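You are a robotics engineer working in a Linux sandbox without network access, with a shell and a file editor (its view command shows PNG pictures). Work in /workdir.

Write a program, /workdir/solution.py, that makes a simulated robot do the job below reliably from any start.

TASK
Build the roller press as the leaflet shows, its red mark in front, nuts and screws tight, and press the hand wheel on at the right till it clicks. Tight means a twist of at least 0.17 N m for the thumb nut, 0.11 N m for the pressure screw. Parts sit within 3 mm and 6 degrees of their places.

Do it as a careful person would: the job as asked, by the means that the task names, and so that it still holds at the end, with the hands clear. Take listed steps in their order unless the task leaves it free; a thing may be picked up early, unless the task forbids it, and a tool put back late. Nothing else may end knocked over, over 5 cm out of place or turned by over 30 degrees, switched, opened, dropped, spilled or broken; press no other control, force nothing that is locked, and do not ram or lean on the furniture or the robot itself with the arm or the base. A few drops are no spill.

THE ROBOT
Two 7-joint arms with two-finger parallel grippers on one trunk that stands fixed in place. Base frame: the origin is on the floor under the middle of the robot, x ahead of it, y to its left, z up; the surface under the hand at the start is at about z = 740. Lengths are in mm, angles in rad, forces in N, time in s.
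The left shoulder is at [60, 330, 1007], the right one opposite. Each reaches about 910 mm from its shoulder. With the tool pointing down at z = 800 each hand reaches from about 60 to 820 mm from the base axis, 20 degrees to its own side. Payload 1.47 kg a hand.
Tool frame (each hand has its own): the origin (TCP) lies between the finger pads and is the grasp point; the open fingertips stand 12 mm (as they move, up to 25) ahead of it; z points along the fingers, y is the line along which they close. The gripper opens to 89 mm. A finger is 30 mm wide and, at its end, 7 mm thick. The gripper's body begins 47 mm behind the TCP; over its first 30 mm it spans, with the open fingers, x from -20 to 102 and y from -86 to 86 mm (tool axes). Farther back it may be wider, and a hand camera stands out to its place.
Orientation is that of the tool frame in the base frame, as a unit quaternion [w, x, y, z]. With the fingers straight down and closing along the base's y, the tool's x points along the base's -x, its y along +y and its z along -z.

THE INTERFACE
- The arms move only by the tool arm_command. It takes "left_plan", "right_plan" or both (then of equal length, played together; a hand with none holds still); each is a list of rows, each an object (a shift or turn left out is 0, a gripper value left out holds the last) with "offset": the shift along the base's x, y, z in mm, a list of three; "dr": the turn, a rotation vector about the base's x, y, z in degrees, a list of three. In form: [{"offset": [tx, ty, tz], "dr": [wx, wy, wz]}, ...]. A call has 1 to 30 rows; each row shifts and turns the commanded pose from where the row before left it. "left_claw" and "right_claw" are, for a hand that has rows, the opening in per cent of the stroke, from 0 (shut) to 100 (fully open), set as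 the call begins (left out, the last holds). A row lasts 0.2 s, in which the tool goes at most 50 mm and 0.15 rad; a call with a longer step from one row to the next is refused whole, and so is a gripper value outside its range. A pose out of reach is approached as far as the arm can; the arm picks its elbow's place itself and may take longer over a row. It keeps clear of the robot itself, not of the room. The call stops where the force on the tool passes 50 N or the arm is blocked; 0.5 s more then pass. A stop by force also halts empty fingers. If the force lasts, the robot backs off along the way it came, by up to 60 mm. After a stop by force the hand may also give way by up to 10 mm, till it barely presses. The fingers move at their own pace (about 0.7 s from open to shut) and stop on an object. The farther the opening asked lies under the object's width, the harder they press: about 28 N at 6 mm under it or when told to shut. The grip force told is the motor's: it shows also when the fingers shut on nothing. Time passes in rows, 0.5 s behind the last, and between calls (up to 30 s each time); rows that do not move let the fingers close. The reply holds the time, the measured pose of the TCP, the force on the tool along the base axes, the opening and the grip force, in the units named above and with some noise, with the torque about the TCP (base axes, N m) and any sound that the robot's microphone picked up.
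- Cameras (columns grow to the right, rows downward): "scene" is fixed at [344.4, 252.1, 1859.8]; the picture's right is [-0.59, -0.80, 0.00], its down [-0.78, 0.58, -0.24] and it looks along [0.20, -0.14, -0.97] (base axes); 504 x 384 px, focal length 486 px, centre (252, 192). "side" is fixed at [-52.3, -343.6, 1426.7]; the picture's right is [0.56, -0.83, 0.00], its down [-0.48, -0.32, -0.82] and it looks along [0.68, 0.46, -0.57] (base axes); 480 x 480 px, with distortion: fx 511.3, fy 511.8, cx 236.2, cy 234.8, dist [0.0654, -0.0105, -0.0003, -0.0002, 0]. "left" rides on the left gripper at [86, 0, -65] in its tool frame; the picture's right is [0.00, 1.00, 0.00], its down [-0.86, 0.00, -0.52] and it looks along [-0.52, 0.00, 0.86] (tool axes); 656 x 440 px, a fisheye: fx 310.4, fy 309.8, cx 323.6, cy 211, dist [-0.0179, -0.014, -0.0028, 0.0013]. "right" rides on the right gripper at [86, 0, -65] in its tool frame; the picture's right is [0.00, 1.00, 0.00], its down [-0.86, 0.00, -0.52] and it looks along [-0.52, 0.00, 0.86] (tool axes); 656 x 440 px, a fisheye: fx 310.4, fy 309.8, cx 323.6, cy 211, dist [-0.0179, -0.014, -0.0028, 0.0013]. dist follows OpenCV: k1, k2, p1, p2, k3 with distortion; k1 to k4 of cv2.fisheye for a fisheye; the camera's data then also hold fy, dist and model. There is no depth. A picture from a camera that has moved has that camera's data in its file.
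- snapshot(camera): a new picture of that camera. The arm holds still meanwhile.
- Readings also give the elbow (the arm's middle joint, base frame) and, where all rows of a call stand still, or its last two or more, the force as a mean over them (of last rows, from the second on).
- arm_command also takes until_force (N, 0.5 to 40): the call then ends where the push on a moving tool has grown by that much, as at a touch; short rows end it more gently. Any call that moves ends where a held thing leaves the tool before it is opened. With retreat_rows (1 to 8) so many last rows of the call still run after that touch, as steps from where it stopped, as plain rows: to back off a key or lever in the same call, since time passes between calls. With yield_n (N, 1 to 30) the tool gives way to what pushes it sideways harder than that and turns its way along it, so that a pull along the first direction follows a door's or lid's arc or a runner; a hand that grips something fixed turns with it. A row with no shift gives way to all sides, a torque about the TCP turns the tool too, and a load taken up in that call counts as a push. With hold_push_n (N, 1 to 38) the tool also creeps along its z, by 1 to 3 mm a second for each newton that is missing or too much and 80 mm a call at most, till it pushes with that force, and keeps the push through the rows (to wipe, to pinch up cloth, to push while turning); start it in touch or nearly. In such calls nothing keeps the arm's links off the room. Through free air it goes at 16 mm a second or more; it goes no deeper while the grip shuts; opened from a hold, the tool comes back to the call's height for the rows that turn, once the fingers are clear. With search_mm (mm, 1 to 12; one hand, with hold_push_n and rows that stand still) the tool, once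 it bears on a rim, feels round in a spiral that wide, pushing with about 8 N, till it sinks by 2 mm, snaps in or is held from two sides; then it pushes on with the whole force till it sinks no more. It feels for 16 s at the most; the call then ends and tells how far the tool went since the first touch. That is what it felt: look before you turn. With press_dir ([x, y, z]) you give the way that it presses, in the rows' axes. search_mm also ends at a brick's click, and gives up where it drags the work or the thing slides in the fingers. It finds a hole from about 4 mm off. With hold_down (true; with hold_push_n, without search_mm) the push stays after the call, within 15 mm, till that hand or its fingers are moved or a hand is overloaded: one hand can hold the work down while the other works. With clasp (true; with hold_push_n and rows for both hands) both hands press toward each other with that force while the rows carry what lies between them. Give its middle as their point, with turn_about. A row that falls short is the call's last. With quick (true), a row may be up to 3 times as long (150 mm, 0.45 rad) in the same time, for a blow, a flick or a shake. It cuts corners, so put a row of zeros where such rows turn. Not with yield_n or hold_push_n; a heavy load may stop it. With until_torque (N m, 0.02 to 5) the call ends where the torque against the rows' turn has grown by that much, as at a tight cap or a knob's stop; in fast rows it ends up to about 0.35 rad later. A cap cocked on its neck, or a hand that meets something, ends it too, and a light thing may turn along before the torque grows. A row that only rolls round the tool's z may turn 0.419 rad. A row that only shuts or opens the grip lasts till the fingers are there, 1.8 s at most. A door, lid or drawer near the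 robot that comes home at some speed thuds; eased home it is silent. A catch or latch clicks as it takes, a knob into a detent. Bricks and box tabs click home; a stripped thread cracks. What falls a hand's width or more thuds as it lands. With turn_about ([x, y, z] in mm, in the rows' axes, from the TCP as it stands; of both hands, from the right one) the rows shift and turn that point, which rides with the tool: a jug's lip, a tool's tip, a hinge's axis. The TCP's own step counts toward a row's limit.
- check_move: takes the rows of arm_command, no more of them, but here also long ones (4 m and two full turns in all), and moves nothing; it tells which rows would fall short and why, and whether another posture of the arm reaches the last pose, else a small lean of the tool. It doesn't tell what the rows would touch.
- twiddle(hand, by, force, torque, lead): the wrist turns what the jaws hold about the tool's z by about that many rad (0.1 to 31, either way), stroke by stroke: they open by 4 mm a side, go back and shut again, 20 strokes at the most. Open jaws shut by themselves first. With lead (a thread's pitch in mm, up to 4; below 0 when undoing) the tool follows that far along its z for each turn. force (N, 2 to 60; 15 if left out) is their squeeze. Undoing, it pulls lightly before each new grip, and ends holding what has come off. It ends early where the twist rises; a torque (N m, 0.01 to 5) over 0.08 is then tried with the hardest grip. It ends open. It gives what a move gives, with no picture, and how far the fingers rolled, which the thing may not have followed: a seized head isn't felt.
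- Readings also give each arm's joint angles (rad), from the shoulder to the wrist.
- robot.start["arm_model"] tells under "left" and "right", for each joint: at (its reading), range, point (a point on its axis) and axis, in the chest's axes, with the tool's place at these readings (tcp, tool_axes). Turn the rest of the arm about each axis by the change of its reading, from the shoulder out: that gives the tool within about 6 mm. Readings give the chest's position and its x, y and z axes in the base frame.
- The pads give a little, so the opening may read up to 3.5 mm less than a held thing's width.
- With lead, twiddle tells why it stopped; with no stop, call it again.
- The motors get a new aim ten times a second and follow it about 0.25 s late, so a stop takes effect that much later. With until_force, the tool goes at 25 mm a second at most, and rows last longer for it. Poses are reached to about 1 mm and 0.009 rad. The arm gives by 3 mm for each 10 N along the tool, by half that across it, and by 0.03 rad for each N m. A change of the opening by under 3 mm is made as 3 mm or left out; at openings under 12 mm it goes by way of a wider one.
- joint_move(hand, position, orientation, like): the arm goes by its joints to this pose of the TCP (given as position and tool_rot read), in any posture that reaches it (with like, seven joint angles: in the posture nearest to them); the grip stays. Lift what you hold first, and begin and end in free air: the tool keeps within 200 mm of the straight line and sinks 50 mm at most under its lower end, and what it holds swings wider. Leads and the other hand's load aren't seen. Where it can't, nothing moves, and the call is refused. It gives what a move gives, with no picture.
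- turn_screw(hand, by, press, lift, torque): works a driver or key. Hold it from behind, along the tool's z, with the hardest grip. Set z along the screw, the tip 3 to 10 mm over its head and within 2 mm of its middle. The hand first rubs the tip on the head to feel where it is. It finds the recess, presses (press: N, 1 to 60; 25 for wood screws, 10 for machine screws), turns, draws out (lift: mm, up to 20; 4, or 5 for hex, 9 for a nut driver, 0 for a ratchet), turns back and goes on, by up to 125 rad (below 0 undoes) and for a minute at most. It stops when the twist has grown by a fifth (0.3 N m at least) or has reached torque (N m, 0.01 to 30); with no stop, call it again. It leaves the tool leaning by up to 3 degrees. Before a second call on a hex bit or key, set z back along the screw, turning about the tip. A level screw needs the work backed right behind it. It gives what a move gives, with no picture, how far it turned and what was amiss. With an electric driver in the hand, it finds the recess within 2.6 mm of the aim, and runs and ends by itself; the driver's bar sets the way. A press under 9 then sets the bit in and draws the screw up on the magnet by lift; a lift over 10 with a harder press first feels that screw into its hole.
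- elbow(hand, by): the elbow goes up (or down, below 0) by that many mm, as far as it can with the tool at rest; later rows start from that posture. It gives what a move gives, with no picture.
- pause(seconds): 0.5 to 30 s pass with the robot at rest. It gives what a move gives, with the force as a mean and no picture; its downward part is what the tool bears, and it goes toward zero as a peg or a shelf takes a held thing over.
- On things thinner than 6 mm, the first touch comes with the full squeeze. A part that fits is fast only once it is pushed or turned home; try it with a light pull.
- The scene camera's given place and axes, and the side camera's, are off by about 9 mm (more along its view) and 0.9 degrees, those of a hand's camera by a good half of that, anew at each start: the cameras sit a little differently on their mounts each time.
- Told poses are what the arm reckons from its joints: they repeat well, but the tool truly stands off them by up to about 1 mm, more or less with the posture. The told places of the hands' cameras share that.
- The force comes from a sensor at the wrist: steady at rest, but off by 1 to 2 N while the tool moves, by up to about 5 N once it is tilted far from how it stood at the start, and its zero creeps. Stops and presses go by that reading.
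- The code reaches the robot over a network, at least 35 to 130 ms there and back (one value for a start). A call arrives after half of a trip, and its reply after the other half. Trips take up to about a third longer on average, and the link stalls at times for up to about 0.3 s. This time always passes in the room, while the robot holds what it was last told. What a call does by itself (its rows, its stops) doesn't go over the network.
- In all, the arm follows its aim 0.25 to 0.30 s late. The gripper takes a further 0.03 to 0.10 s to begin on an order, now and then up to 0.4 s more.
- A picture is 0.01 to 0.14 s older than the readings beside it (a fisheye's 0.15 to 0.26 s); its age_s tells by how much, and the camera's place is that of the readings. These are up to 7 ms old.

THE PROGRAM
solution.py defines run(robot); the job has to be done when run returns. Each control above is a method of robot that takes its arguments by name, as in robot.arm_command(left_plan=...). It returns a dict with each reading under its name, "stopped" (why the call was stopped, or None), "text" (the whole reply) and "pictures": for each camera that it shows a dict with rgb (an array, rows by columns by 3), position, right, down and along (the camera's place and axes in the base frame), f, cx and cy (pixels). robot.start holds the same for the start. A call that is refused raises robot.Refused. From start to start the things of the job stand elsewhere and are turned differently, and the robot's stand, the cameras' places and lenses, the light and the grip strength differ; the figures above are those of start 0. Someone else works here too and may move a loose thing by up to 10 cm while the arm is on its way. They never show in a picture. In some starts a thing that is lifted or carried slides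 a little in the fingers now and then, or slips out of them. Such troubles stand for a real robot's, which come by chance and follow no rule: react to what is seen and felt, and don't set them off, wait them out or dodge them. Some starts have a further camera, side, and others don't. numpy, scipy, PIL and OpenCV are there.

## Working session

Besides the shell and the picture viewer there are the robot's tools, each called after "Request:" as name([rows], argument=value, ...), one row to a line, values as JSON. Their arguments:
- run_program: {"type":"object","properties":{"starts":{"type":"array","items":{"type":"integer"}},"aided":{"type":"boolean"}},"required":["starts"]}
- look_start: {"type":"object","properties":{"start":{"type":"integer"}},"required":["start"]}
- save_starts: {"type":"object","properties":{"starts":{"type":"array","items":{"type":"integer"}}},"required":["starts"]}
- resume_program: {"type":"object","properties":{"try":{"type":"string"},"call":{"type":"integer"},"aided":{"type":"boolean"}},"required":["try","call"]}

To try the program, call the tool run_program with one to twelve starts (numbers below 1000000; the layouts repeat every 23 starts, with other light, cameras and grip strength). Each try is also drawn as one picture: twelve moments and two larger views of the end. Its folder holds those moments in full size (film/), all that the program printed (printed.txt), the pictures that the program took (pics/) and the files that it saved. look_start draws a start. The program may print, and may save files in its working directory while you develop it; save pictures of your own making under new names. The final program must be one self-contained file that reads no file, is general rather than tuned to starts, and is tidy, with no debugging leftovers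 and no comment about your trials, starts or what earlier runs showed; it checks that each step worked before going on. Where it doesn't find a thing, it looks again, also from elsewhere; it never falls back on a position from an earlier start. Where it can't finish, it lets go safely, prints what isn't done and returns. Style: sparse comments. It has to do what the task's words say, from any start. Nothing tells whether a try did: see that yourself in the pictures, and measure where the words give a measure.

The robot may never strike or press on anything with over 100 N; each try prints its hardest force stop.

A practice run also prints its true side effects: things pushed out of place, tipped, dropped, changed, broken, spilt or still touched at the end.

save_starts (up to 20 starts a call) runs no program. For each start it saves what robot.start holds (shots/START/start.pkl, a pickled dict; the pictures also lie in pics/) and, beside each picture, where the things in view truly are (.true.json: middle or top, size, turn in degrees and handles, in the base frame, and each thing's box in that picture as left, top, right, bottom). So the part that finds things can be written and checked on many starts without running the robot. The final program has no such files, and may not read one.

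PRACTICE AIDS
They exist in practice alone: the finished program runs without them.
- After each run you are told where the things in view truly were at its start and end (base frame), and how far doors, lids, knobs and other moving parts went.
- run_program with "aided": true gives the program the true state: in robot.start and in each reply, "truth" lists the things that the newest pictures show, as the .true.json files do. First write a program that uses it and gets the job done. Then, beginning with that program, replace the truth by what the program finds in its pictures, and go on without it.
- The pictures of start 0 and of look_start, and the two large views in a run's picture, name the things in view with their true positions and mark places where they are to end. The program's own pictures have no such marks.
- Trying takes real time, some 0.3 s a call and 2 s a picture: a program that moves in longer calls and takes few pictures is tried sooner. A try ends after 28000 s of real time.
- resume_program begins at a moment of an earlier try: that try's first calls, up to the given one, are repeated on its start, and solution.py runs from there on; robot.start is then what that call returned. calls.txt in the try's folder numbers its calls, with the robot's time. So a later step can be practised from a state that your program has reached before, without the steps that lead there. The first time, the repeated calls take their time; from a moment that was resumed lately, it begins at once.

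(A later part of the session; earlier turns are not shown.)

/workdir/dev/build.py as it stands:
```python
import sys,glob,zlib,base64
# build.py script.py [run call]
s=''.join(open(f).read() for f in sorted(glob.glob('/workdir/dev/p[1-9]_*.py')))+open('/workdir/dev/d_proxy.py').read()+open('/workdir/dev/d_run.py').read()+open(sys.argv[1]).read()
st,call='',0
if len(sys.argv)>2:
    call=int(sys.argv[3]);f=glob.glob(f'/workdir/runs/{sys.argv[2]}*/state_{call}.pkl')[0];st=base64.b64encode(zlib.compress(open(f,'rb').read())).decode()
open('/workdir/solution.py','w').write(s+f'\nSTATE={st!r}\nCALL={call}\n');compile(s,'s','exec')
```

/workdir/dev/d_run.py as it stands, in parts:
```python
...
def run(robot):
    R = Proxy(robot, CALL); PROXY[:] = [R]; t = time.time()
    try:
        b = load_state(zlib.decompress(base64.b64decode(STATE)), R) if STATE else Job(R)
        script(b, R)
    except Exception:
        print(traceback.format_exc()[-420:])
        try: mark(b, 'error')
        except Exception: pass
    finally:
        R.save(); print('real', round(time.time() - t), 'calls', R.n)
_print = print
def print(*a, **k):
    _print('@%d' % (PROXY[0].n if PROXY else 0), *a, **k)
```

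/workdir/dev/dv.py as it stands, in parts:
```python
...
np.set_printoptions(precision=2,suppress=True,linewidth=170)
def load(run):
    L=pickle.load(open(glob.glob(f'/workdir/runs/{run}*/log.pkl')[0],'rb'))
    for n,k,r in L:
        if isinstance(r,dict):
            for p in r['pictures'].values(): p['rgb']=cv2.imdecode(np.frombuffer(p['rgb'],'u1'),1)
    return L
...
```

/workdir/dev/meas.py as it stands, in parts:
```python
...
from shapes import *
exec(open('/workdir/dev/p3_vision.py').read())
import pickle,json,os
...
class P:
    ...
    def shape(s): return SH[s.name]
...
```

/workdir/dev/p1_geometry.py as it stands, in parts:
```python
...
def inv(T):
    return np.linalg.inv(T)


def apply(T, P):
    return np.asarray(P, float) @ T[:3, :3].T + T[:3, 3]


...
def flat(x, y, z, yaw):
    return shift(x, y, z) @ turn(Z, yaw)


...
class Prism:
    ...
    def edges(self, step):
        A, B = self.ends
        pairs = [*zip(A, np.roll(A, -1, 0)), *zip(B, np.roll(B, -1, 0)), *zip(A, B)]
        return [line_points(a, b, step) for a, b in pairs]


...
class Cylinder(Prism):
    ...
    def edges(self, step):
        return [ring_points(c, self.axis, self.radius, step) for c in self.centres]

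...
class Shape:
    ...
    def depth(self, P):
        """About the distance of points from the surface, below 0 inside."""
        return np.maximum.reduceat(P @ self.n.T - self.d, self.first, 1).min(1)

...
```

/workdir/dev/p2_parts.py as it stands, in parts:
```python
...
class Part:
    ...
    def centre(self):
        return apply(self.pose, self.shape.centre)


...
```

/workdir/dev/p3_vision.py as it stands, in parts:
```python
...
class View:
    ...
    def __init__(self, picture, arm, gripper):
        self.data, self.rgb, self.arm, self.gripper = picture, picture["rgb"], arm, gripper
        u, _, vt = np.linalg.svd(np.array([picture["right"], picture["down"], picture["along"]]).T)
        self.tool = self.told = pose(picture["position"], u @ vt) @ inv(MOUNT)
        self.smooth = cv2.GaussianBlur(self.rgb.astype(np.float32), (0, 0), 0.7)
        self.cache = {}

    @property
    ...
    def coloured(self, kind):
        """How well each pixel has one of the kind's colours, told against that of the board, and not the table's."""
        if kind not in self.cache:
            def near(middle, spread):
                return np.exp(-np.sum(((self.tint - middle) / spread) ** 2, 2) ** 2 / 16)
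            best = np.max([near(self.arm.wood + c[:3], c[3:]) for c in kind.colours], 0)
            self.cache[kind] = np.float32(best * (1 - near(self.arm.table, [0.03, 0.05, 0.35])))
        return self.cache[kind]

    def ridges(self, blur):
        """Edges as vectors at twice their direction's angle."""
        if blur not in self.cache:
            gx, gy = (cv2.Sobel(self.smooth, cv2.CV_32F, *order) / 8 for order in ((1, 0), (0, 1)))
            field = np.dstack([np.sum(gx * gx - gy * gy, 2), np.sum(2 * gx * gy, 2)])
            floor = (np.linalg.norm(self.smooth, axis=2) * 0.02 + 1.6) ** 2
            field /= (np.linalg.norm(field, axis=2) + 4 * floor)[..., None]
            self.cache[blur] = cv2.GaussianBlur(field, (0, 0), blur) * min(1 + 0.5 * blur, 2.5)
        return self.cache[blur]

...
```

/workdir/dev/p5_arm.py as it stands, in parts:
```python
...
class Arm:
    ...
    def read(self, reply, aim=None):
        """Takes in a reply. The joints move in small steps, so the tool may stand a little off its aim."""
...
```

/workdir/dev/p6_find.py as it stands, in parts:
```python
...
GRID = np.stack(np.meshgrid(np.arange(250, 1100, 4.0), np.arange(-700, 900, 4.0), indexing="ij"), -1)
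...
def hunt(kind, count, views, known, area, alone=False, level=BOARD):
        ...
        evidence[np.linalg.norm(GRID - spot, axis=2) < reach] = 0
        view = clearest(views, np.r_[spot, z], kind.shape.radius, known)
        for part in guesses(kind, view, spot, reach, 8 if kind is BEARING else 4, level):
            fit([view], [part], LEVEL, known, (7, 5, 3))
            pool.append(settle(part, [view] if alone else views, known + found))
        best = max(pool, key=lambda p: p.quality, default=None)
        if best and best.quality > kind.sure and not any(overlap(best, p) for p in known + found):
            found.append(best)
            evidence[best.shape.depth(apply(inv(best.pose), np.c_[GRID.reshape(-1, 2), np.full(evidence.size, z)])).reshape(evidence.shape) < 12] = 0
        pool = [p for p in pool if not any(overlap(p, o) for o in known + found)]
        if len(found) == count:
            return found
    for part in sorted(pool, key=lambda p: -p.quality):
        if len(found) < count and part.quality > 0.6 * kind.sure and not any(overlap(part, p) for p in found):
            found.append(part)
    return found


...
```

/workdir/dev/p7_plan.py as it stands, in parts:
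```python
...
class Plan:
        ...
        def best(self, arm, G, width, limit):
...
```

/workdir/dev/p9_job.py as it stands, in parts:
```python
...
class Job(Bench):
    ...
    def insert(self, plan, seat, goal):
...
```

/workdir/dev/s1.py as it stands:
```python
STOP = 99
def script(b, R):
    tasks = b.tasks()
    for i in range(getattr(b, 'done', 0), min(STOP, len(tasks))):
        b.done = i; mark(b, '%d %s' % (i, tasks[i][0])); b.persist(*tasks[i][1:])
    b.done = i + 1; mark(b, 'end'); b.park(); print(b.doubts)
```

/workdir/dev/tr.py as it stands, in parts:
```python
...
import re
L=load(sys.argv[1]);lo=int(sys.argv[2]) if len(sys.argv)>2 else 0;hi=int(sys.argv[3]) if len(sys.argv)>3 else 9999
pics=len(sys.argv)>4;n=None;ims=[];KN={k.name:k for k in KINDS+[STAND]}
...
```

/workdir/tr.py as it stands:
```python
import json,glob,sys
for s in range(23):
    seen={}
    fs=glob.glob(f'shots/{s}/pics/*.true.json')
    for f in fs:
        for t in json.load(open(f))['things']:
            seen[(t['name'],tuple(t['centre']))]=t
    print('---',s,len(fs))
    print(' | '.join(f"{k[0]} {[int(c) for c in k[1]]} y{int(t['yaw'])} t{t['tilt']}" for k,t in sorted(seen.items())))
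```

```bash
cd /workdir/dev && python - <<'E'
def edit(f,*pairs):
    s=open(f).read()
    for a,b in pairs:
        assert s.count(a)==1,(f,s.count(a),a)
        s=s.replace(a,b)
    open(f,'w').write(s)
edit('p3_vision.py',("        self.cache = {}\n","        self.colours, self.edges = {}, {}\n"),
("if kind not in self.cache:","if kind not in self.colours:"),
("self.cache[kind] = np.float32(best * (1 - near(self.arm.table, [0.03, 0.05, 0.35])))\n        return self.cache[kind]","self.colours = {kind: best * (1 - near(self.arm.table, [0.03, 0.05, 0.35]))}\n        return self.colours[kind]"),
("return np.exp(-np.sum(((self.tint - middle) / spread) ** 2, 2) ** 2 / 16)","off = (self.tint - np.float32(middle)) / np.float32(spread)\n                return np.exp(-np.einsum(\"ijk,ijk->ij\", off, off) ** 2 / 16)"),
("if blur not in self.cache:","if blur not in self.edges:"),
("self.cache[blur] = cv2.GaussianBlur(field, (0, 0), blur) * min(1 + 0.5 * blur, 2.5)\n        return self.cache[blur]","self.edges = {blur: cv2.GaussianBlur(field, (0, 0), blur) * min(1 + 0.5 * blur, 2.5)}\n        return self.edges[blur]"))
open('ed.py','w').write('''def edit(f,*pairs):
    s=open('/workdir/dev/'+f).read()
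    for a,b in pairs:
        assert s.count(a)==1,(f,s.count(a),a)
        s=s.replace(a,b)
    open('/workdir/dev/'+f,'w').write(s)
''')
E
cat > d_proxy.py <<'E'


import pickle, time, traceback, base64, zlib
np.set_printoptions(precision=2, suppress=True, linewidth=170)
class Log(list):
    def __init__(s): s.f = open('log.pkl', 'wb')
    def append(s, e):
        n, k, r = e
        if isinstance(r, dict):
            r = dict(r); r['pictures'] = {c: dict(p, rgb=cv2.imencode('.png', p['rgb'])[1].tobytes()) for c, p in r.get('pictures', {}).items()}
        pickle.dump((n, k, r), s.f); s.f.flush()
        if n != 'fit': list.append(s, (n, {}, dict(r, pictures={}) if isinstance(r, dict) else r))
        del s[:-150]
class Proxy:
    def __init__(s, robot, n=0):
        s.r = robot; s.start = robot.start; s.Refused = robot.Refused; s.log = Log(); s.log.append(('start', {}, robot.start)); s.n = n
    def __getattr__(s, name):
        f = getattr(s.r, name)
        def g(**k):
            k = {a: b for a, b in k.items() if b is not None}
            try: r = f(**k)
            except s.Refused as e:
                s.n += 1; s.log.append((name, k, repr(e))); raise
            s.n += 1; s.log.append((name, k, r)); return r
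        return g
    def save(s): s.log.f.close()
E
python - <<'E'
import sys;sys.path.insert(0,'/workdir/dev')
from ed import edit
edit('dv.py',("    L=pickle.load(open(glob.glob(f'/workdir/runs/{run}*/log.pkl')[0],'rb'))\n    for n,k,r in L:\n        if isinstance(r,dict):","""    f=open((glob.glob(f'/workdir/runs/{run}/log.pkl')+glob.glob(f'/workdir/runs/{run}*/log.pkl'))[0],'rb');L=[]
    try:
        while 1: L.append(pickle.load(f))
    except (EOFError,pickle.UnpicklingError): pass
    if isinstance(L[0],list): L=L[0]
    for n,k,r in L:
        if isinstance(r,dict) and pics:"""),("def load(run):","def load(run,pics=True):"))
edit('d_run.py',("'calls', R.n)","'cpu', round(time.process_time()), 'MB', __import__('resource').getrusage(0).ru_maxrss // 1024)"))
edit('build.py',("f=glob.glob(f'/workdir/runs/{sys.argv[2]}*/state_{call}.pkl')[0]","f=f'/workdir/runs/{sys.argv[2]}/state_{call}.pkl'"))
edit('tr.py',("L=load(sys.argv[1]);","L=load(sys.argv[1],len(sys.argv)>4);"))
E
OMP_NUM_THREADS=1 python t11.py 035_start12; rm -rf ../runs/036_*; rm m2.pkl; python build.py s1.py
```

```text
before 111
cpu 38.696975593 peak MB 331 after 245 21
```

```bash
cd /workdir/dev && python - <<'E'
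from ed import edit
edit('p6_find.py',("""            evidence[best.shape.depth(apply(inv(best.pose), np.c_[GRID.reshape(-1, 2), np.full(evidence.size, z)])).reshape(evidence.shape) < 12] = 0
""","""            near = np.linalg.norm(GRID - best.centre[:2], axis=2) < kind.shape.radius + 20
            evidence[near] *= best.shape.depth(apply(inv(best.pose), np.insert(GRID[near], 2, z, 1))) > 12
"""))
E
OMP_NUM_THREADS=1 python t11.py 035_start12; python build.py s1.py
```

```text
before 113
cpu 43.034255976999994 peak MB 242 after 204 21
```

Request:
run_program(starts=[1,2,3,4,7,10,11,13,14,16], aided=true)

```text
start 1: the program ran to its end; ended at 2472 s after 746 calls; force stops 0; side effects: none; picture: runs/037_start1/film.png
truly, at the start (base frame, mm): press base middle [609.0, 187.0, 809.0], turned -90.0 degrees; bed roller middle [669.0, -18.0, 762.0], turned 180.0 degrees; drive roller middle [734.0, -32.0, 762.0], turned 180.0 degrees; side cheek middle [665.0, 322.0, 792.0], turned -90.0 degrees; thin runner middle [610.0, -18.0, 754.0], turned 180.0 degrees; brass bearing middle [500.0, 368.0, 758.0], turned -146.0 degrees; brass bearing middle [499.0, 464.0, 758.0], turned -90.0 degrees; red bridge middle [601.0, -153.0, 757.0], turned -90.0 degrees; side cheek middle [665.0, 384.0, 792.0], turned -90.0 degrees; thin runner middle [560.0, -17.0, 754.0], turned 180.0 degrees; brass bearing middle [581.0, 460.0, 758.0], turned 76.0 degrees; brass bearing middle [499.0, 532.0, 758.0], turned -90.0 degrees; red bridge middle [600.0, -208.0, 757.0], turned -90.0 degrees; sliding bed middle [739.0, 561.0, 763.0], turned 161.0 degrees; thumb nut middle [492.0, 63.0, 753.0], turned -90.0 degrees; thumb nut middle [492.0, 10.0, 753.0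], turned -90.0 degrees
truly, at the end (base frame, mm): press base middle [610.0, 186.0, 809.0], turned -91.0 degrees; bed roller middle [610.0, 184.0, 787.0], turned 179.0 degrees; drive roller middle [610.0, 171.0, 825.0], turned 179.0 degrees; side cheek middle [610.0, 123.0, 806.0], turned -90.0 degrees; thin runner middle [680.0, 185.0, 795.0], turned 179.0 degrees; brass bearing middle [609.0, 123.0, 782.0], turned -91.0 degrees; brass bearing middle [609.0, 123.0, 830.0], turned -91.0 degrees; red bridge middle [610.0, 248.0, 857.0], turned -91.0 degrees; side cheek middle [611.0, 248.0, 806.0], turned -91.0 degrees; thin runner middle [540.0, 186.0, 795.0], turned 0.0 degrees; brass bearing middle [610.0, 248.0, 782.0], turned 89.0 degrees; brass bearing middle [611.0, 248.0, 830.0], turned 89.0 degrees; red bridge middle [609.0, 122.0, 857.0], turned -90.0 degrees; sliding bed middle [610.0, 185.0, 814.0], turned -91.0 degrees; thumb nut middle [580.0, 123.0, 869.0], turned -96.0 degrees; thumb nut middle [638.0, 122.0, 869.0], turned -76.0 degrees
@370 the fingers did not close on the thumb nut: looking again
@471 twist 0.25
@500 twist 0.22
@528 twist 0.23
@579 twist 0.27
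@686 the fingertips did not meet the shaft's end: looking again
@746 []
@746 real 4825 cpu 136 MB 242

start 2: the program ran to its end; ended at 2386 s after 798 calls; force stops 0; side effects: none; picture: runs/037_start2/film.png
truly, at the start (base frame, mm): press base middle [606.0, 138.0, 809.0], turned -90.0 degrees; bed roller middle [669.0, -66.0, 762.0], turned -180.0 degrees; drive roller middle [734.0, -80.0, 762.0], turned -180.0 degrees; side cheek middle [661.0, 274.0, 792.0], turned -90.0 degrees; thin runner middle [610.0, -67.0, 754.0], turned -180.0 degrees; brass bearing middle [498.0, 264.0, 758.0], turned 8.0 degrees; brass bearing middle [494.0, 414.0, 758.0], turned -90.0 degrees; red bridge middle [602.0, -202.0, 757.0], turned -90.0 degrees; side cheek middle [661.0, 336.0, 792.0], turned -90.0 degrees; thin runner middle [560.0, -67.0, 754.0], turned -180.0 degrees; brass bearing middle [539.0, 566.0, 758.0], turned -9.0 degrees; brass bearing middle [494.0, 482.0, 758.0], turned -90.0 degrees; red bridge middle [602.0, -257.0, 757.0], turned -90.0 degrees; sliding bed middle [737.0, 423.0, 763.0], turned -89.0 degrees; thumb nut middle [492.0, 13.0, 753.0], turned -90.0 degrees; thumb nut middle [492.0, -40.0, 753.0], turned -90.0 degrees
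truly, at the end (base frame, mm): press base middle [606.0, 138.0, 809.0], turned -90.0 degrees; bed roller middle [606.0, 138.0, 787.0], turned -179.0 degrees; drive roller middle [606.0, 123.0, 825.0], turned -180.0 degrees; side cheek middle [606.0, 201.0, 806.0], turned -90.0 degrees; thin runner middle [676.0, 138.0, 795.0], turned -180.0 degrees; brass bearing middle [606.0, 200.0, 782.0], turned 90.0 degrees; brass bearing middle [606.0, 200.0, 830.0], turned -90.0 degrees; red bridge middle [606.0, 201.0, 857.0], turned -89.0 degrees; side cheek middle [607.0, 75.0, 806.0], turned -90.0 degrees; thin runner middle [536.0, 137.0, 795.0], turned -180.0 degrees; brass bearing middle [607.0, 76.0, 782.0], turned -89.0 degrees; brass bearing middle [606.0, 75.0, 830.0], turned -90.0 degrees; red bridge middle [607.0, 75.0, 857.0], turned 92.0 degrees; sliding bed middle [606.0, 138.0, 814.0], turned 90.0 degrees; thumb nut middle [577.0, 201.0, 869.0], turned -92.0 degrees; thumb nut middle [635.0, 201.0, 869.0], turned 44.0 degrees
@521 twist 0.26
@573 twist 0.25
@603 twist 0.33
@653 twist 0.28
@798 []
@798 real 4545 cpu 136 MB 253

start 3: the program ran to its end; ended at 1931 s after 679 calls; force stops 0; side effects: none; picture: runs/037_start3/film.png
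truly, at the start (base frame, mm): press base middle [605.0, 80.0, 809.0], turned -90.0 degrees; bed roller middle [667.0, -125.0, 762.0], turned -180.0 degrees; drive roller middle [732.0, -138.0, 762.0], turned -180.0 degrees; side cheek middle [660.0, 215.0, 792.0], turned -90.0 degrees; thin runner middle [608.0, -125.0, 754.0], turned -180.0 degrees; brass bearing middle [524.0, 250.0, 758.0], turned 151.0 degrees; brass bearing middle [493.0, 356.0, 758.0], turned -90.0 degrees; red bridge middle [600.0, -260.0, 757.0], turned -90.0 degrees; side cheek middle [660.0, 277.0, 792.0], turned -90.0 degrees; thin runner middle [558.0, -125.0, 754.0], turned -180.0 degrees; brass bearing middle [567.0, 453.0, 758.0], turned 158.0 degrees; brass bearing middle [493.0, 424.0, 758.0], turned -90.0 degrees; red bridge middle [600.0, -315.0, 757.0], turned -90.0 degrees; sliding bed middle [707.0, 450.0, 763.0], turned 129.0 degrees; thumb nut middle [490.0, -45.0, 753.0], turned -90.0 degrees; thumb nut middle [490.0, -98.0, 753.0], turned -90.0 degrees
truly, at the end (base frame, mm): press base middle [605.0, 80.0, 809.0], turned -90.0 degrees; bed roller middle [606.0, 79.0, 787.0], turned -180.0 degrees; drive roller middle [606.0, 67.0, 825.0], turned -180.0 degrees; side cheek middle [606.0, 18.0, 806.0], turned -90.0 degrees; thin runner middle [535.0, 80.0, 795.0], turned 0.0 degrees; brass bearing middle [605.0, 143.0, 782.0], turned -90.0 degrees; brass bearing middle [606.0, 18.0, 830.0], turned 90.0 degrees; red bridge middle [606.0, 18.0, 857.0], turned 90.0 degrees; side cheek middle [605.0, 143.0, 806.0], turned -90.0 degrees; thin runner middle [675.0, 81.0, 795.0], turned 0.0 degrees; brass bearing middle [606.0, 18.0, 782.0], turned 91.0 degrees; brass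 bearing middle [605.0, 143.0, 830.0], turned -90.0 degrees; red bridge middle [606.0, 143.0, 857.0], turned -90.0 degrees; sliding bed middle [602.0, 80.0, 814.0], turned -90.0 degrees; thumb nut middle [488.0, -60.0, 757.0], turned 176.0 degrees; thumb nut middle [576.0, 143.0, 869.0], turned -39.0 degrees
@71 the bearing slipped out of the fingers: looking again
@103 joint_move was refused: it found no way there; nothing moved: looking again
@355 the thumb nut slipped out of the fingers: looking again
@432 the thumb nut is not in its seat: looking again
@500 the thumb nut is not where it was: looking again
@533 the thumb nut is not where it was: looking again
@589 the thumb nut is not where it was: looking again
@597 no way was found to take the thumb nut: looking again
@605 no way was found to take the thumb nut: looking again
@638 the thumb nut is not where it was: looking again
@671 the thumb nut is not where it was: looking again
@679 no way was found to take the thumb nut: looking again
@679 ^^^^^^^^^^^
  File "solution.py", line 1429, in persist
    raise trouble
  File "solution.py", line 1423, in persist
    return action(*arguments)
  File "solution.py", line 1637, in fit_in
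    self.relay(parts, goal)
    ~~~~~~~~~~^^^^^^^^^^^^^
  File "solution.py", line 1520, in relay
    raise Trouble(f"no way was found to take the {parts[0].kind.name}")
<run_path>.Trouble: no way was found to take the thumb nut

@679 real 3378 cpu 955 MB 240

start 4: the program ran to its end; ended at 2194 s after 728 calls; force stops 0; side effects: none; picture: runs/037_start4/film.png
truly, at the start (base frame, mm): press base middle [605.0, 130.0, 809.0], turned -90.0 degrees; bed roller middle [667.0, -75.0, 762.0], turned -180.0 degrees; drive roller middle [732.0, -88.0, 762.0], turned -180.0 degrees; side cheek middle [660.0, 265.0, 792.0], turned -90.0 degrees; thin runner middle [608.0, -75.0, 754.0], turned -180.0 degrees; brass bearing middle [559.0, 507.0, 758.0], turned -76.0 degrees; brass bearing middle [493.0, 406.0, 758.0], turned -90.0 degrees; red bridge middle [600.0, -210.0, 757.0], turned -90.0 degrees; side cheek middle [660.0, 327.0, 792.0], turned -90.0 degrees; thin runner middle [558.0, -75.0, 754.0], turned -180.0 degrees; brass bearing middle [454.0, 559.0, 758.0], turned -98.0 degrees; brass bearing middle [493.0, 474.0, 758.0], turned -90.0 degrees; red bridge middle [600.0, -265.0, 757.0], turned -90.0 degrees; sliding bed middle [698.0, 505.0, 763.0], turned 128.0 degrees; thumb nut middle [490.0, 5.0, 753.0], turned -90.0 degrees; thumb nut middle [490.0, -48.0, 753.0], turned -90.0 degrees
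truly, at the end (base frame, mm): press base middle [606.0, 128.0, 809.0], turned -90.0 degrees; bed roller middle [606.0, 128.0, 787.0], turned 179.0 degrees; drive roller middle [606.0, 113.0, 825.0], turned 179.0 degrees; side cheek middle [607.0, 191.0, 806.0], turned -91.0 degrees; thin runner middle [676.0, 127.0, 795.0], turned 180.0 degrees; brass bearing middle [605.0, 66.0, 782.0], turned 90.0 degrees; brass bearing middle [606.0, 190.0, 830.0], turned -90.0 degrees; red bridge middle [606.0, 66.0, 857.0], turned 89.0 degrees; side cheek middle [606.0, 66.0, 806.0], turned -91.0 degrees; thin runner middle [536.0, 129.0, 795.0], turned 0.0 degrees; brass bearing middle [605.0, 66.0, 830.0], turned -91.0 degrees; red bridge middle [607.0, 192.0, 857.0], turned -91.0 degrees; sliding bed middle [605.0, 128.0, 814.0], turned -90.0 degrees; thumb nut middle [577.0, 66.0, 869.0], turned 71.0 degrees; thumb nut middle [635.0, 191.0, 869.0], turned 72.0 degrees; pressure screw middle [607.0, 192.0, 869.0], turned -89.0 degrees
@489 twist 0.26
@516 twist 0.30
@546 twist 0.26
@576 twist 0.30
@728 []
@728 real 4094 cpu 135 MB 243

start 7: the program ran to its end; ended at 2720 s after 946 calls; force stops 0; side effects: none; picture: runs/037_start7/film.png
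truly, at the start (base frame, mm): press base middle [609.0, 128.0, 809.0], turned -91.0 degrees; bed roller middle [666.0, -79.0, 762.0], turned 179.0 degrees; drive roller middle [731.0, -94.0, 762.0], turned 179.0 degrees; side cheek middle [667.0, 261.0, 792.0], turned -91.0 degrees; thin runner middle [607.0, -77.0, 754.0], turned 179.0 degrees; brass bearing middle [547.0, 270.0, 758.0], turned 20.0 degrees; brass bearing middle [504.0, 406.0, 758.0], turned -91.0 degrees; red bridge middle [595.0, -212.0, 757.0], turned -91.0 degrees; side cheek middle [669.0, 323.0, 792.0], turned -91.0 degrees; thin runner middle [557.0, -76.0, 754.0], turned 179.0 degrees; brass bearing middle [577.0, 416.0, 758.0], turned 8.0 degrees; brass bearing middle [506.0, 474.0, 758.0], turned -91.0 degrees; red bridge middle [594.0, -267.0, 757.0], turned -91.0 degrees; sliding bed middle [746.0, 449.0, 763.0], turned 87.0 degrees; thumb nut middle [507.0, 21.0, 753.0], turned 180.0 degrees; thumb nut middle [490.0, -47.0, 753.0], turned -91.0 degrees
truly, at the end (base frame, mm): press base middle [610.0, 128.0, 809.0], turned -92.0 degrees; bed roller middle [610.0, 128.0, 787.0], turned 178.0 degrees; drive roller middle [609.0, 112.0, 825.0], turned -2.0 degrees; side cheek middle [608.0, 65.0, 806.0], turned -92.0 degrees; thin runner middle [680.0, 125.0, 795.0], turned -2.0 degrees; brass bearing middle [611.0, 190.0, 782.0], turned -92.0 degrees; brass bearing middle [611.0, 189.0, 830.0], turned -92.0 degrees; red bridge middle [612.0, 190.0, 857.0], turned -91.0 degrees; side cheek middle [611.0, 190.0, 806.0], turned -92.0 degrees; thin runner middle [540.0, 129.0, 795.0], turned -2.0 degrees; brass bearing middle [608.0, 64.0, 782.0], turned -92.0 degrees; brass bearing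 middle [608.0, 64.0, 830.0], turned -92.0 degrees; red bridge middle [609.0, 65.0, 857.0], turned 89.0 degrees; sliding bed middle [611.0, 127.0, 814.0], turned -92.0 degrees; thumb nut middle [637.0, 64.0, 869.0], turned 160.0 degrees; thumb nut middle [641.0, 190.0, 869.0], turned -114.0 degrees
@498 twist 0.19
@570 twist 0.19
@641 twist 0.19
@715 twist 0.17
@826 the fingertips did not meet the shaft's end: looking again
@843 the fingertips did not meet the shaft's end: looking again
@859 the fingertips did not meet the shaft's end: looking again
@878 the fingertips did not meet the shaft's end: looking again
@895 the fingertips did not meet the shaft's end: looking again
@946 []
@946 real 5349 cpu 165 MB 243

start 10: the program ran to its end; ended at 2852 s after 1064 calls; force stops 0; side effects: none; picture: runs/037_start10/film.png
truly, at the start (base frame, mm): press base middle [623.0, 137.0, 809.0], turned -91.0 degrees; bed roller middle [682.0, -69.0, 762.0], turned 179.0 degrees; drive roller middle [747.0, -83.0, 762.0], turned 179.0 degrees; side cheek middle [679.0, 271.0, 792.0], turned -91.0 degrees; thin runner middle [623.0, -68.0, 754.0], turned 179.0 degrees; brass bearing middle [477.0, 541.0, 758.0], turned 98.0 degrees; brass bearing middle [514.0, 414.0, 758.0], turned -91.0 degrees; red bridge middle [613.0, -203.0, 757.0], turned -91.0 degrees; side cheek middle [680.0, 333.0, 792.0], turned -91.0 degrees; thin runner middle [573.0, -67.0, 754.0], turned 179.0 degrees; brass bearing middle [471.0, 342.0, 758.0], turned 92.0 degrees; brass bearing middle [515.0, 482.0, 758.0], turned -91.0 degrees; red bridge middle [612.0, -258.0, 757.0], turned -91.0 degrees; sliding bed middle [740.0, 460.0, 765.0], turned -85.0 degrees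; thumb nut middle [506.0, 13.0, 753.0], turned -91.0 degrees; thumb nut middle [505.0, -40.0, 753.0], turned -91.0 degrees
truly, at the end (base frame, mm): press base middle [623.0, 137.0, 809.0], turned -91.0 degrees; bed roller middle [624.0, 137.0, 787.0], turned 179.0 degrees; drive roller middle [622.0, 122.0, 825.0], turned 178.0 degrees; side cheek middle [625.0, 199.0, 806.0], turned -91.0 degrees; thin runner middle [693.0, 134.0, 795.0], turned 179.0 degrees; brass bearing middle [625.0, 199.0, 782.0], turned 89.0 degrees; brass bearing middle [625.0, 199.0, 830.0], turned -91.0 degrees; red bridge middle [622.0, 74.0, 857.0], turned 89.0 degrees; side cheek middle [622.0, 74.0, 806.0], turned -91.0 degrees; thin runner middle [553.0, 138.0, 795.0], turned -2.0 degrees; brass bearing middle [622.0, 74.0, 782.0], turned -91.0 degrees; brass bearing middle [621.0, 73.0, 830.0], turned 89.0 degrees; red bridge middle [625.0, 200.0, 857.0], turned -91.0 degrees; sliding bed middle [623.0, 136.0, 814.0], turned 89.0 degrees; thumb nut middle [653.0, 199.0, 869.0], turned -109.0 degrees; thumb nut middle [595.0, 200.0, 869.0], turned -101.0 degrees
@76 the bearing slipped out of the fingers: looking again
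@329 the thumb nut slipped out of the fingers: looking again
@500 the thumb nut did not go home: looking again
@528 the thumb nut slipped out of the fingers: looking again
@610 the thumb nut is not in its seat: looking again
@703 twist 0.29
@775 twist 0.19
@829 twist 0.23
@902 twist 0.00
@1010 the fingertips did not meet the shaft's end: looking again
@1064 ['a thumb nut could be tried with 0.00 N m only']
@1064 real 5100 cpu 244 MB 238

start 11: the program ran to its end; ended at 2423 s after 789 calls; force stops 0; side effects: none; picture: runs/037_start11/film.png
truly, at the start (base frame, mm): press base middle [622.0, 134.0, 809.0], turned -89.0 degrees; bed roller middle [688.0, -69.0, 762.0], turned -179.0 degrees; drive roller middle [753.0, -82.0, 762.0], turned -179.0 degrees; side cheek middle [674.0, 270.0, 792.0], turned -89.0 degrees; thin runner middle [629.0, -70.0, 754.0], turned -179.0 degrees; brass bearing middle [636.0, 440.0, 758.0], turned 23.0 degrees; brass bearing middle [505.0, 408.0, 758.0], turned -89.0 degrees; red bridge middle [623.0, -206.0, 757.0], turned -89.0 degrees; side cheek middle [673.0, 332.0, 792.0], turned -89.0 degrees; thin runner middle [579.0, -71.0, 754.0], turned -179.0 degrees; brass bearing middle [508.0, 535.0, 758.0], turned -14.0 degrees; brass bearing middle [503.0, 476.0, 758.0], turned -89.0 degrees; red bridge middle [624.0, -261.0, 757.0], turned -89.0 degrees; sliding bed middle [751.0, 498.0, 762.0], turned -23.0 degrees; thumb nut middle [509.0, 7.0, 753.0], turned -89.0 degrees; thumb nut middle [510.0, -46.0, 753.0], turned -89.0 degrees
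truly, at the end (base frame, mm): press base middle [622.0, 134.0, 809.0], turned -88.0 degrees; bed roller middle [622.0, 133.0, 787.0], turned -178.0 degrees; drive roller middle [622.0, 119.0, 825.0], turned 2.0 degrees; side cheek middle [624.0, 71.0, 806.0], turned -88.0 degrees; thin runner middle [552.0, 131.0, 795.0], turned -178.0 degrees; brass bearing middle [624.0, 71.0, 782.0], turned -89.0 degrees; brass bearing middle [620.0, 196.0, 830.0], turned -89.0 degrees; red bridge middle [621.0, 196.0, 857.0], turned -88.0 degrees; side cheek middle [620.0, 196.0, 806.0], turned -89.0 degrees; thin runner middle [692.0, 136.0, 795.0], turned 2.0 degrees; brass bearing middle [620.0, 196.0, 782.0], turned 91.0 degrees; brass bearing middle [624.0, 71.0, 830.0], turned 92.0 degrees; red bridge middle [623.0, 71.0, 857.0], turned 92.0 degrees; sliding bed middle [621.0, 134.0, 814.0], turned 91.0 degrees; thumb nut middle [650.0, 197.0, 869.0], turned -84.0 degrees; thumb nut middle [653.0, 71.0, 869.0], turned 69.0 degrees
@233 the bearing slipped out of the fingers: looking again
@291 the bridge slipped out of the fingers: looking again
@523 twist 0.21
@550 twist 0.30
@582 twist 0.21
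@632 twist 0.24
@722 the hand wheel slipped out of the fingers: looking again
@789 []
@789 real 4633 cpu 171 MB 241

start 13: the program ran to its end; ended at 2429 s after 827 calls; force stops 0; side effects: none; picture: runs/037_start13/film.png
truly, at the start (base frame, mm): press base middle [609.0, 16.0, 809.0], turned -92.0 degrees; bed roller middle [767.0, -175.0, 762.0], turned -180.0 degrees; drive roller middle [832.0, -188.0, 762.0], turned -180.0 degrees; side cheek middle [760.0, 165.0, 792.0], turned -90.0 degrees; thin runner middle [708.0, -175.0, 754.0], turned -180.0 degrees; brass bearing middle [604.0, 180.0, 758.0], turned -40.0 degrees; brass bearing middle [593.0, 306.0, 758.0], turned -90.0 degrees; red bridge middle [700.0, -310.0, 757.0], turned -90.0 degrees; side cheek middle [760.0, 227.0, 792.0], turned -90.0 degrees; thin runner middle [658.0, -175.0, 754.0], turned -180.0 degrees; brass bearing middle [592.0, 253.0, 758.0], turned 31.0 degrees; brass bearing middle [593.0, 374.0, 758.0], turned -90.0 degrees; red bridge middle [700.0, -365.0, 757.0], turned -90.0 degrees; sliding bed middle [761.0, 378.0, 765.0], turned 76.0 degrees; thumb nut middle [590.0, -95.0, 753.0], turned -90.0 degrees; thumb nut middle [590.0, -148.0, 753.0], turned -90.0 degrees
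truly, at the end (base frame, mm): press base middle [610.0, 15.0, 809.0], turned -92.0 degrees; bed roller middle [611.0, 14.0, 787.0], turned 178.0 degrees; drive roller middle [610.0, 0.0, 825.0], turned 178.0 degrees; side cheek middle [613.0, 77.0, 806.0], turned 88.0 degrees; thin runner middle [681.0, 12.0, 795.0], turned 177.0 degrees; brass bearing middle [609.0, -48.0, 782.0], turned -92.0 degrees; brass bearing middle [608.0, -48.0, 829.0], turned -92.0 degrees; red bridge middle [613.0, 78.0, 857.0], turned 88.0 degrees; side cheek middle [608.0, -48.0, 806.0], turned -92.0 degrees; thin runner middle [541.0, 18.0, 795.0], turned 178.0 degrees; brass bearing middle [612.0, 78.0, 782.0], turned 88.0 degrees; brass bearing middle [612.0, 77.0, 830.0], turned -92.0 degrees; red bridge middle [608.0, -48.0, 857.0], turned 89.0 degrees; sliding bed middle [614.0, 14.0, 814.0], turned 88.0 degrees; thumb nut middle [578.0, -47.0, 869.0], turned -53.0 degrees; thumb nut middle [641.0, 77.0, 869.0], turned -141.0 degrees
@482 twist 0.23
@509 twist 0.35
@537 twist 0.21
@612 twist 0.17
@756 the fingertips did not meet the shaft's end: looking again
@772 the fingertips did not meet the shaft's end: looking again
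@827 ['a sliding bed does not look seated']
@827 real 4717 cpu 170 MB 249

start 14: the program ran to its end; ended at 2564 s after 926 calls; force stops 0; side effects: none; picture: runs/037_start14/film.png
truly, at the start (base frame, mm): press base middle [689.0, 199.0, 809.0], turned -86.0 degrees; bed roller middle [672.0, -18.0, 762.0], turned -180.0 degrees; drive roller middle [737.0, -31.0, 762.0], turned -180.0 degrees; side cheek middle [663.0, 322.0, 792.0], turned -90.0 degrees; thin runner middle [613.0, -18.0, 754.0], turned -180.0 degrees; brass bearing middle [460.0, 326.0, 758.0], turned 34.0 degrees; brass bearing middle [496.0, 462.0, 758.0], turned -90.0 degrees; red bridge middle [605.0, -153.0, 757.0], turned -90.0 degrees; side cheek middle [663.0, 384.0, 792.0], turned -90.0 degrees; thin runner middle [563.0, -18.0, 754.0], turned -180.0 degrees; brass bearing middle [459.0, 401.0, 758.0], turned -137.0 degrees; brass bearing middle [496.0, 530.0, 758.0], turned -90.0 degrees; red bridge middle [606.0, -208.0, 757.0], turned -90.0 degrees; sliding bed middle [647.0, 558.0, 762.0], turned 134.0 degrees; thumb nut middle [495.0, 61.0, 753.0], turned -90.0 degrees; thumb nut middle [495.0, 8.0, 753.0], turned -90.0 degrees
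truly, at the end (base frame, mm): press base middle [623.0, 196.0, 809.0], turned -88.0 degrees; bed roller middle [623.0, 196.0, 787.0], turned 2.0 degrees; drive roller middle [624.0, 181.0, 825.0], turned -178.0 degrees; side cheek middle [621.0, 258.0, 806.0], turned -88.0 degrees; thin runner middle [693.0, 198.0, 795.0], turned 2.0 degrees; brass bearing middle [621.0, 258.0, 782.0], turned 92.0 degrees; brass bearing middle [621.0, 258.0, 830.0], turned -88.0 degrees; red bridge middle [621.0, 259.0, 857.0], turned -88.0 degrees; side cheek middle [626.0, 133.0, 806.0], turned -87.0 degrees; thin runner middle [553.0, 193.0, 795.0], turned 2.0 degrees; brass bearing middle [626.0, 133.0, 782.0], turned -88.0 degrees; brass bearing middle [626.0, 133.0, 830.0], turned 92.0 degrees; red bridge middle [626.0, 133.0, 857.0], turned -87.0 degrees; sliding bed middle [623.0, 196.0, 814.0], turned -88.0 degrees; thumb nut middle [591.0, 258.0, 869.0], turned -124.0 degrees; thumb nut middle [654.0, 134.0, 869.0], turned -47.0 degrees
@570 twist 0.16
@642 twist 0.16
@715 twist 0.16
@745 twist 0.23
@869 the fingertips did not meet the shaft's end: looking again
@926 ['a thumb nut could be tried with 0.16 N m only', 'a thumb nut could be tried with 0.16 N m only', 'a thumb nut could be tried with 0.16 N m only']
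@926 real 4830 cpu 144 MB 249

start 16: the program ran to its end; ended at 2417 s after 861 calls; force stops 0; side effects: none; picture: runs/037_start16/film.png
truly, at the start (base frame, mm): press base middle [605.0, 180.0, 809.0], turned -90.0 degrees; bed roller middle [667.0, -25.0, 762.0], turned -180.0 degrees; drive roller middle [732.0, -38.0, 762.0], turned -180.0 degrees; side cheek middle [660.0, 315.0, 792.0], turned -90.0 degrees; thin runner middle [608.0, -25.0, 754.0], turned -180.0 degrees; brass bearing middle [463.0, 306.0, 758.0], turned -25.0 degrees; brass bearing middle [493.0, 456.0, 758.0], turned -90.0 degrees; red bridge middle [600.0, -160.0, 757.0], turned -90.0 degrees; side cheek middle [660.0, 377.0, 792.0], turned -90.0 degrees; thin runner middle [558.0, -25.0, 754.0], turned -180.0 degrees; brass bearing middle [562.0, 545.0, 758.0], turned 73.0 degrees; brass bearing middle [493.0, 524.0, 758.0], turned -90.0 degrees; red bridge middle [600.0, -215.0, 757.0], turned -90.0 degrees; sliding bed middle [713.0, 521.0, 765.0], turned -105.0 degrees; thumb nut middle [490.0, 55.0, 753.0], turned -90.0 degrees; thumb nut middle [490.0, 2.0, 753.0], turned -90.0 degrees
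truly, at the end (base frame, mm): press base middle [606.0, 180.0, 809.0], turned -90.0 degrees; bed roller middle [606.0, 178.0, 787.0], turned -180.0 degrees; drive roller middle [607.0, 165.0, 825.0], turned 180.0 degrees; side cheek middle [607.0, 117.0, 806.0], turned -90.0 degrees; thin runner middle [677.0, 179.0, 795.0], turned 180.0 degrees; brass bearing middle [606.0, 117.0, 782.0], turned 90.0 degrees; brass bearing middle [607.0, 116.0, 830.0], turned -90.0 degrees; red bridge middle [606.0, 243.0, 857.0], turned -90.0 degrees; side cheek middle [607.0, 242.0, 806.0], turned -90.0 degrees; thin runner middle [536.0, 179.0, 795.0], turned -180.0 degrees; brass bearing middle [606.0, 242.0, 782.0], turned 90.0 degrees; brass bearing middle [607.0, 242.0, 830.0], turned -90.0 degrees; red bridge middle [606.0, 117.0, 857.0], turned -89.0 degrees; sliding bed middle [608.0, 179.0, 814.0], turned 90.0 degrees; thumb nut middle [577.0, 117.0, 869.0], turned -50.0 degrees; thumb nut middle [577.0, 243.0, 869.0], turned -81.0 degrees
@87 the bearing is not where it was: looking again
@608 twist 0.24
@635 twist 0.26
@665 twist 0.32
@695 twist 0.25
@806 the fingertips did not meet the shaft's end: looking again
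@861 []
@861 real 4282 cpu 151 MB 243
```

```bash
cd /workdir/dev; python tr.py 037_start7 808 846 | cut -c1-170; echo; python tr.py 037_start7 896 946 | cut -c1-170 | grep -v inspect
```

```text
808 r 1  | 605.6 2.2 828.6 w75.3 F 1 1 -2 M -0.16 0.09 0.00
809 r 1  | 604.6 2.1 830.0 w75.3 F 1 1 -2 M -0.12 0.12 0.00
810 r 1  | 604.7 2.2 829.8 w75.3 F 1 1 -2 M -0.14 0.11 0.00
811 r 1  | 605.9 2.0 829.1 w75.3 F 1 1 -1 M -0.13 0.15 0.01
812 r 2  | 605.8 2.1 829.2 w75.3 F 1 1 -1 M -0.12 0.14 0.01
813 r 10 until_f=4 | 605.2 11.9 828.8 w75.3 F 1 1 -1 M -0.14 0.09 0.00
814 r 2 until_f=8 yield_n=3 | 605.5 18.7 828.8 w75.3 F 1 1 -2 M -0.16 0.11 0.01
815 r 4 until_f=5 | 606.3 23.8 828.8 w75.3 F 0 -2 -0 M -0.18 0.06 0.07
816 r 1 claw=92.8 | 606.4 24.7 828.9 w82.5 F 1 1 0 M -0.14 0.12 0.00
817 r 4  | 605.4 24.1 857.0 w82.5 F 1 0 -0 M -0.10 0.09 0.00
     find_press base 0.69/951 -0.50 0.27 0.44 -0.09 -0.03 0.83
     inspect hand wheel 0.91/350 -0.79 0.88 -1.20 0.18 0.00 -0.28
== 34 press the hand wheel on @ 818
819 r 3  | 605.7 24.5 925.2 w82.5 F 1 1 0 M -0.12 0.09 0.00
820 r 28 claw=0.0 | 604.0 -29.2 835.0 w0.0 F 1 1 -0 M -0.05 0.09 0.16
     find_press base 0.66/1890 1.13 -1.10 -1.10 0.22 0.18 -0.15
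822 r 2  | 605.9 -14.3 833.2 w0.0 F 1 1 -0 M -0.10 0.06 0.13
823 r 1  | 605.2 -14.9 834.2 w0.0 F 0 1 -0 M -0.04 0.03 0.10
824 r 1  | 606.2 -15.1 833.0 w0.0 F 0 1 -0 M -0.08 0.03 0.10
825 r 11 until_f=3 | 605.9 -1.7 833.3 w0.0 F 0 1 -0 M -0.10 0.05 0.11 row 11 
826 r 2 until_f=3 | 606.0 -1.4 833.2 w0.0 F 0 -1 0 M -0.12 0.06 0.14
827 r 4  | 606.0 -1.4 833.2 w0.0 F 0 -1 0 M -0.12 0.06 0.14
828 r 3  | 604.8 -19.9 847.4 w0.0 F 0 1 0 M -0.09 0.05 0.10
829 l 4  | 402.1 480.1 1021.0 w41.7 F 0 1 0 M -0.12 0.05 -0.03
830 r 2  | 604.8 -19.5 893.2 w0.0 F 0 1 -0 M -0.08 0.04 0.09
831 r 30 claw=100.0 | 621.1 -14.6 929.2 w88.8 F 1 1 -0 M -0.14 0.15 0.03
832 r 1 claw=100.0 | 621.1 -14.6 929.3 w88.8 F 1 1 -0 M -0.14 0.15 0.03
834 r 24 claw=100.0 | 586.8 -7.3 929.1 w88.8 F 1 1 -0 M -0.14 0.10 -0.02
836 r 24 claw=100.0 | 607.2 9.9 966.9 w88.8 F 1 0 -0 M -0.10 0.10 -0.02
     find_press base 0.57/7628 -0.27 1.91 0.41 -0.30 -0.08 0.05
838 r 27 claw=0.0 | 605.3 -29.5 836.0 w0.0 F 1 1 -0 M -0.07 0.07 0.15
     find_press base 0.66/1903 0.29 -1.76 0.04 0.23 0.12 0.10
840 r 2  | 606.0 -14.0 834.8 w0.0 F 1 1 -0 M -0.06 0.05 0.12
841 r 1  | 605.7 -15.2 834.7 w0.0 F 1 1 -0 M -0.06 0.06 0.13
842 r 11 until_f=3 | 606.2 -1.7 833.9 w0.0 F 0 0 -0 M -0.07 0.03 0.10 row 11 
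843 r 2 until_f=3 | 606.3 -1.5 833.9 w0.0 F 0 -2 0 M -0.08 0.04 0.12
844 r 4  | 606.2 -1.5 833.9 w0.0 F 0 -2 0 M -0.09 0.04 0.11
845 r 3  | 605.4 -19.1 848.1 w0.0 F 0 1 -0 M -0.06 0.04 0.09
846 l 4  | 402.1 480.1 1021.0 w41.7 F 0 0 0 M -0.07 0.04 -0.03

896 r 4  | 606.6 -1.3 833.8 w0.0 F 0 -2 -0 M -0.05 0.06 0.16
897 r 3  | 605.2 -18.8 848.6 w0.0 F 1 1 -1 M 0.00 0.08 0.14
898 l 4  | 402.1 480.1 1021.0 w41.7 F 0 1 0 M -0.12 0.06 -0.04
899 r 2  | 605.5 -19.2 893.2 w0.0 F 0 1 -0 M -0.02 0.04 0.10
900 r 30 claw=100.0 | 625.0 -8.0 927.1 w88.8 F 1 1 -0 M -0.15 0.11 0.03
901 r 4 claw=100.0 | 625.5 -8.0 928.2 w88.8 F 0 1 -1 M -0.12 0.08 0.02
903 r 24 claw=100.0 | 591.6 -13.5 928.2 w88.8 F 1 1 -1 M -0.11 0.09 0.00
905 r 24 claw=100.0 | 606.8 9.8 966.6 w88.8 F 0 1 -1 M -0.16 0.06 -0.03
     find_press base 0.57/7559 -0.55 1.70 0.44 -0.21 -0.18 -0.17
907 r 26 claw=0.0 | 605.4 -30.2 833.8 w0.0 F 1 1 -0 M -0.03 0.06 0.13
     find_press base 0.65/1883 0.36 -1.60 -0.38 0.23 0.19 0.26
909 r 2  | 606.2 -15.4 833.3 w0.0 F 1 1 -0 M -0.05 0.04 0.11
910 r 1  | 606.3 -14.4 834.6 w0.0 F 1 1 -0 M -0.06 0.03 0.10
911 r 1  | 606.4 -15.8 833.5 w0.0 F 1 1 -0 M -0.04 0.03 0.11
912 r 1  | 606.4 -14.3 834.4 w0.0 F 1 1 -0 M -0.05 0.05 0.12
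913 r 11 until_f=3 | 607.0 -1.7 834.1 w0.0 F 1 0 -0 M -0.06 0.02 0.10 row 11 
914 r 3 until_f=3 | 607.2 -1.7 834.1 w0.0 F 0 0 -1 M -0.06 0.02 0.08 row 3 
915 l 30 claw=0.0 | 606.9 259.1 915.3 w0.0 F 1 1 0 M -0.04 0.04 -0.09
916 l 7 claw=0.0 | 613.7 250.8 836.0 w0.0 F 1 1 0 M 0.02 0.06 -0.13
     find_press base 0.65/2609 1.38 0.14 1.83 -0.24 -0.30 -0.02
918 l 2  | 611.8 236.7 835.1 w0.0 F 0 1 0 M 0.01 0.04 -0.09
919 l 1  | 612.6 237.0 835.4 w0.0 F 1 1 1 M 0.07 0.08 -0.15
920 l 11 until_f=3 | 612.8 228.4 835.2 w0.0 F 1 2 0 M 0.01 0.07 -0.13 row 10 
921 l 5 until_f=3 | 612.9 227.9 835.2 w0.0 F 0 2 0 M 0.03 0.07 -0.13 row 4 
922 l 8 clasp=True hold_pu=12 | 612.8 227.2 835.8 w0.0 F -0 11 1 M 0.10 0.07 -0.15
923 l 8 clasp=True hold_pu=20 | 613.4 226.8 836.1 w0.0 F -3 20 2 M 0.17 0.08 -0.19
924 l 8 clasp=True hold_pu=26 | 614.2 226.8 836.0 w0.0 F -4 24 3 M 0.18 0.13 -0.23 heard: snap
925 r 3  | 607.6 -1.8 834.5 w0.0 F -0 -14 0 M -0.17 0.12 0.18
926 r 3  | 606.3 -2.1 834.6 w0.0 F 1 -9 -2 M -0.16 0.06 0.15
927 r 3  | 605.8 -2.6 834.5 w0.0 F 1 -6 -1 M -0.11 0.05 0.14
928 r 3  | 605.9 -3.0 834.4 w0.0 F 2 -4 -2 M -0.11 0.04 0.12
929 l 3  | 613.8 224.8 835.9 w0.0 F 3 12 -2 M 0.14 0.02 -0.08
930 l 3  | 613.9 224.9 835.7 w0.0 F 2 8 -1 M 0.08 0.02 -0.09
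931 l 3  | 614.0 225.1 835.4 w0.0 F 2 6 -1 M 0.04 0.02 -0.08
932 l 3  | 614.3 225.4 835.4 w0.0 F 1 4 -0 M 0.02 0.05 -0.12
933 r 3  | 603.3 -24.0 835.3 w0.0 F 1 2 -0 M -0.10 0.04 0.11
934 l 3  | 614.5 247.7 835.5 w0.0 F 1 0 0 M 0.04 0.04 -0.11
935 l 30  | 421.3 456.1 1008.9 w0.0 F 1 1 1 M -0.11 0.12 -0.05
936 l 6  | 399.7 479.6 1020.4 w0.0 F 0 1 0 M -0.10 0.02 -0.04
937 r 18  | 399.9 -479.7 1021.2 w0.0 F 1 1 -1 M -0.13 0.10 0.01
== 35 check the press @ 937
938 l 30 claw=100.0 | 626.9 141.6 981.1 w88.8 F 1 1 0 M -0.10 0.07 -0.02
939 l 4 claw=100.0 | 634.3 129.0 979.8 w88.8 F 0 1 0 M -0.10 0.02 -0.02
941 l 24 claw=100.0 | 596.6 145.7 981.6 w88.8 F 1 1 0 M -0.12 0.09 -0.06
943 l 24 claw=100.0 | 600.0 102.7 981.7 w88.8 F 1 1 0 M -0.15 0.09 -0.03
     find_press base 0.60/7084 -0.93 -0.18 -1.53 -0.03 0.08 -0.33
== end @ 944
945 l 15  | 400.5 479.4 1021.4 w88.8 F 1 1 0 M -0.14 0.13 -0.04
946 r 6  | 401.2 -480.1 1020.9 w0.0 F 1 1 -0 M -0.11 0.11 0.00
```

```bash
cd /workdir/dev && cat > t12.py <<'E'
from dv import *
for run in sys.argv[1:]:
    L=load(run,False);st={};out=[];last=None;n=0;m=''
    for nm,k,r in L:
        if nm=='mark': m=k['name'].split()[0];n=k['n']
        elif nm!='fit': n+=1
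        if isinstance(r,dict) and r.get('truth'):
            for t in r['truth']: st[t['name']]=t
            if m and m!='end' and int(m)<10: continue
            if not all(x in st for x in('press base','sliding bed','drive roller')): continue
            B=flat(*st['press base']['centre'],st['press base']['yaw']+90);q=[apply(inv(B),st[x]['centre']) for x in('sliding bed','drive roller')]
            now=(round(q[0][0]),round(q[1][1]+13.5))
            if abs(now[1])<20 and abs(now[0])<20 and (last is None or max(abs(now[0]-last[0]),abs(now[1]-last[1]))>1): out.append('%s@%d:%d,%d'%(m,n,*now));last=now
    print(run,*out,'final',now)
E
python t12.py 037_start{1,2,3,4,7,10,11,13,14,16}; python - <<'E'
from dv import *
L=load('037_start7',False)
print([ (nm,len(r['truth'])) for nm,k,r in L[300:330] if isinstance(r,dict) and 'truth' in r])
E
```

```text
037_start1 10@195:0,0 34@685:0,2 34@721:0,-1 final (0, -1)
037_start2 10@237:1,-2 10@239:1,0 34@766:0,2 34@774:0,0 34@777:1,2 34@778:0,-2 34@781:0,0 34@785:0,-2 final (0, -2)
037_start3 10@234:-2,-2 10@236:-2,0 final (-3, 0)
037_start4 10@214:1,2 10@216:1,0 11@244:-1,0 33@681:-1,2 34@704:-1,0 34@707:-1,-2 34@715:-1,0 34@716:-1,-2 final (-1, -2)
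037_start7 10@203:0,-2 33@815:1,1 34@926:0,-1 34@934:1,-3 final (1, -3)
037_start10 10@223:0,-2 10@227:0,0 34@1009:-1,2 34@1041:0,0 34@1050:-1,-2 final (0, -2)
037_start11 10@212:-2,0 14@339:0,0 33@745:-1,2 34@766:0,-1 final (-1, -1)
037_start13 10@218:3,0 26@550:5,1 34@806:4,-1 final (4, -1)
037_start14 10@248:2,0 23@506:0,0 34@891:1,2 34@902:0,0 34@906:0,-2 final (0, -2)
037_start16 10@215:2,-2 10@217:2,0 34@806:2,2 34@838:2,0 34@841:1,-2 final (2, -2)
[('arm_command', 16), ('arm_command', 16), ('arm_command', 16), ('arm_command', 16), ('arm_command', 16), ('arm_command', 16), ('arm_command', 16), ('snapshot', 16), ('arm_command', 16), ('arm_command', 16), ('arm_command', 16), ('snapshot', 16), ('arm_command', 16), ('arm_command', 16), ('arm_command', 16), ('arm_command', 16), ('arm_command', 16), ('arm_command', 16), ('snapshot', 16), ('arm_command', 16)]
```

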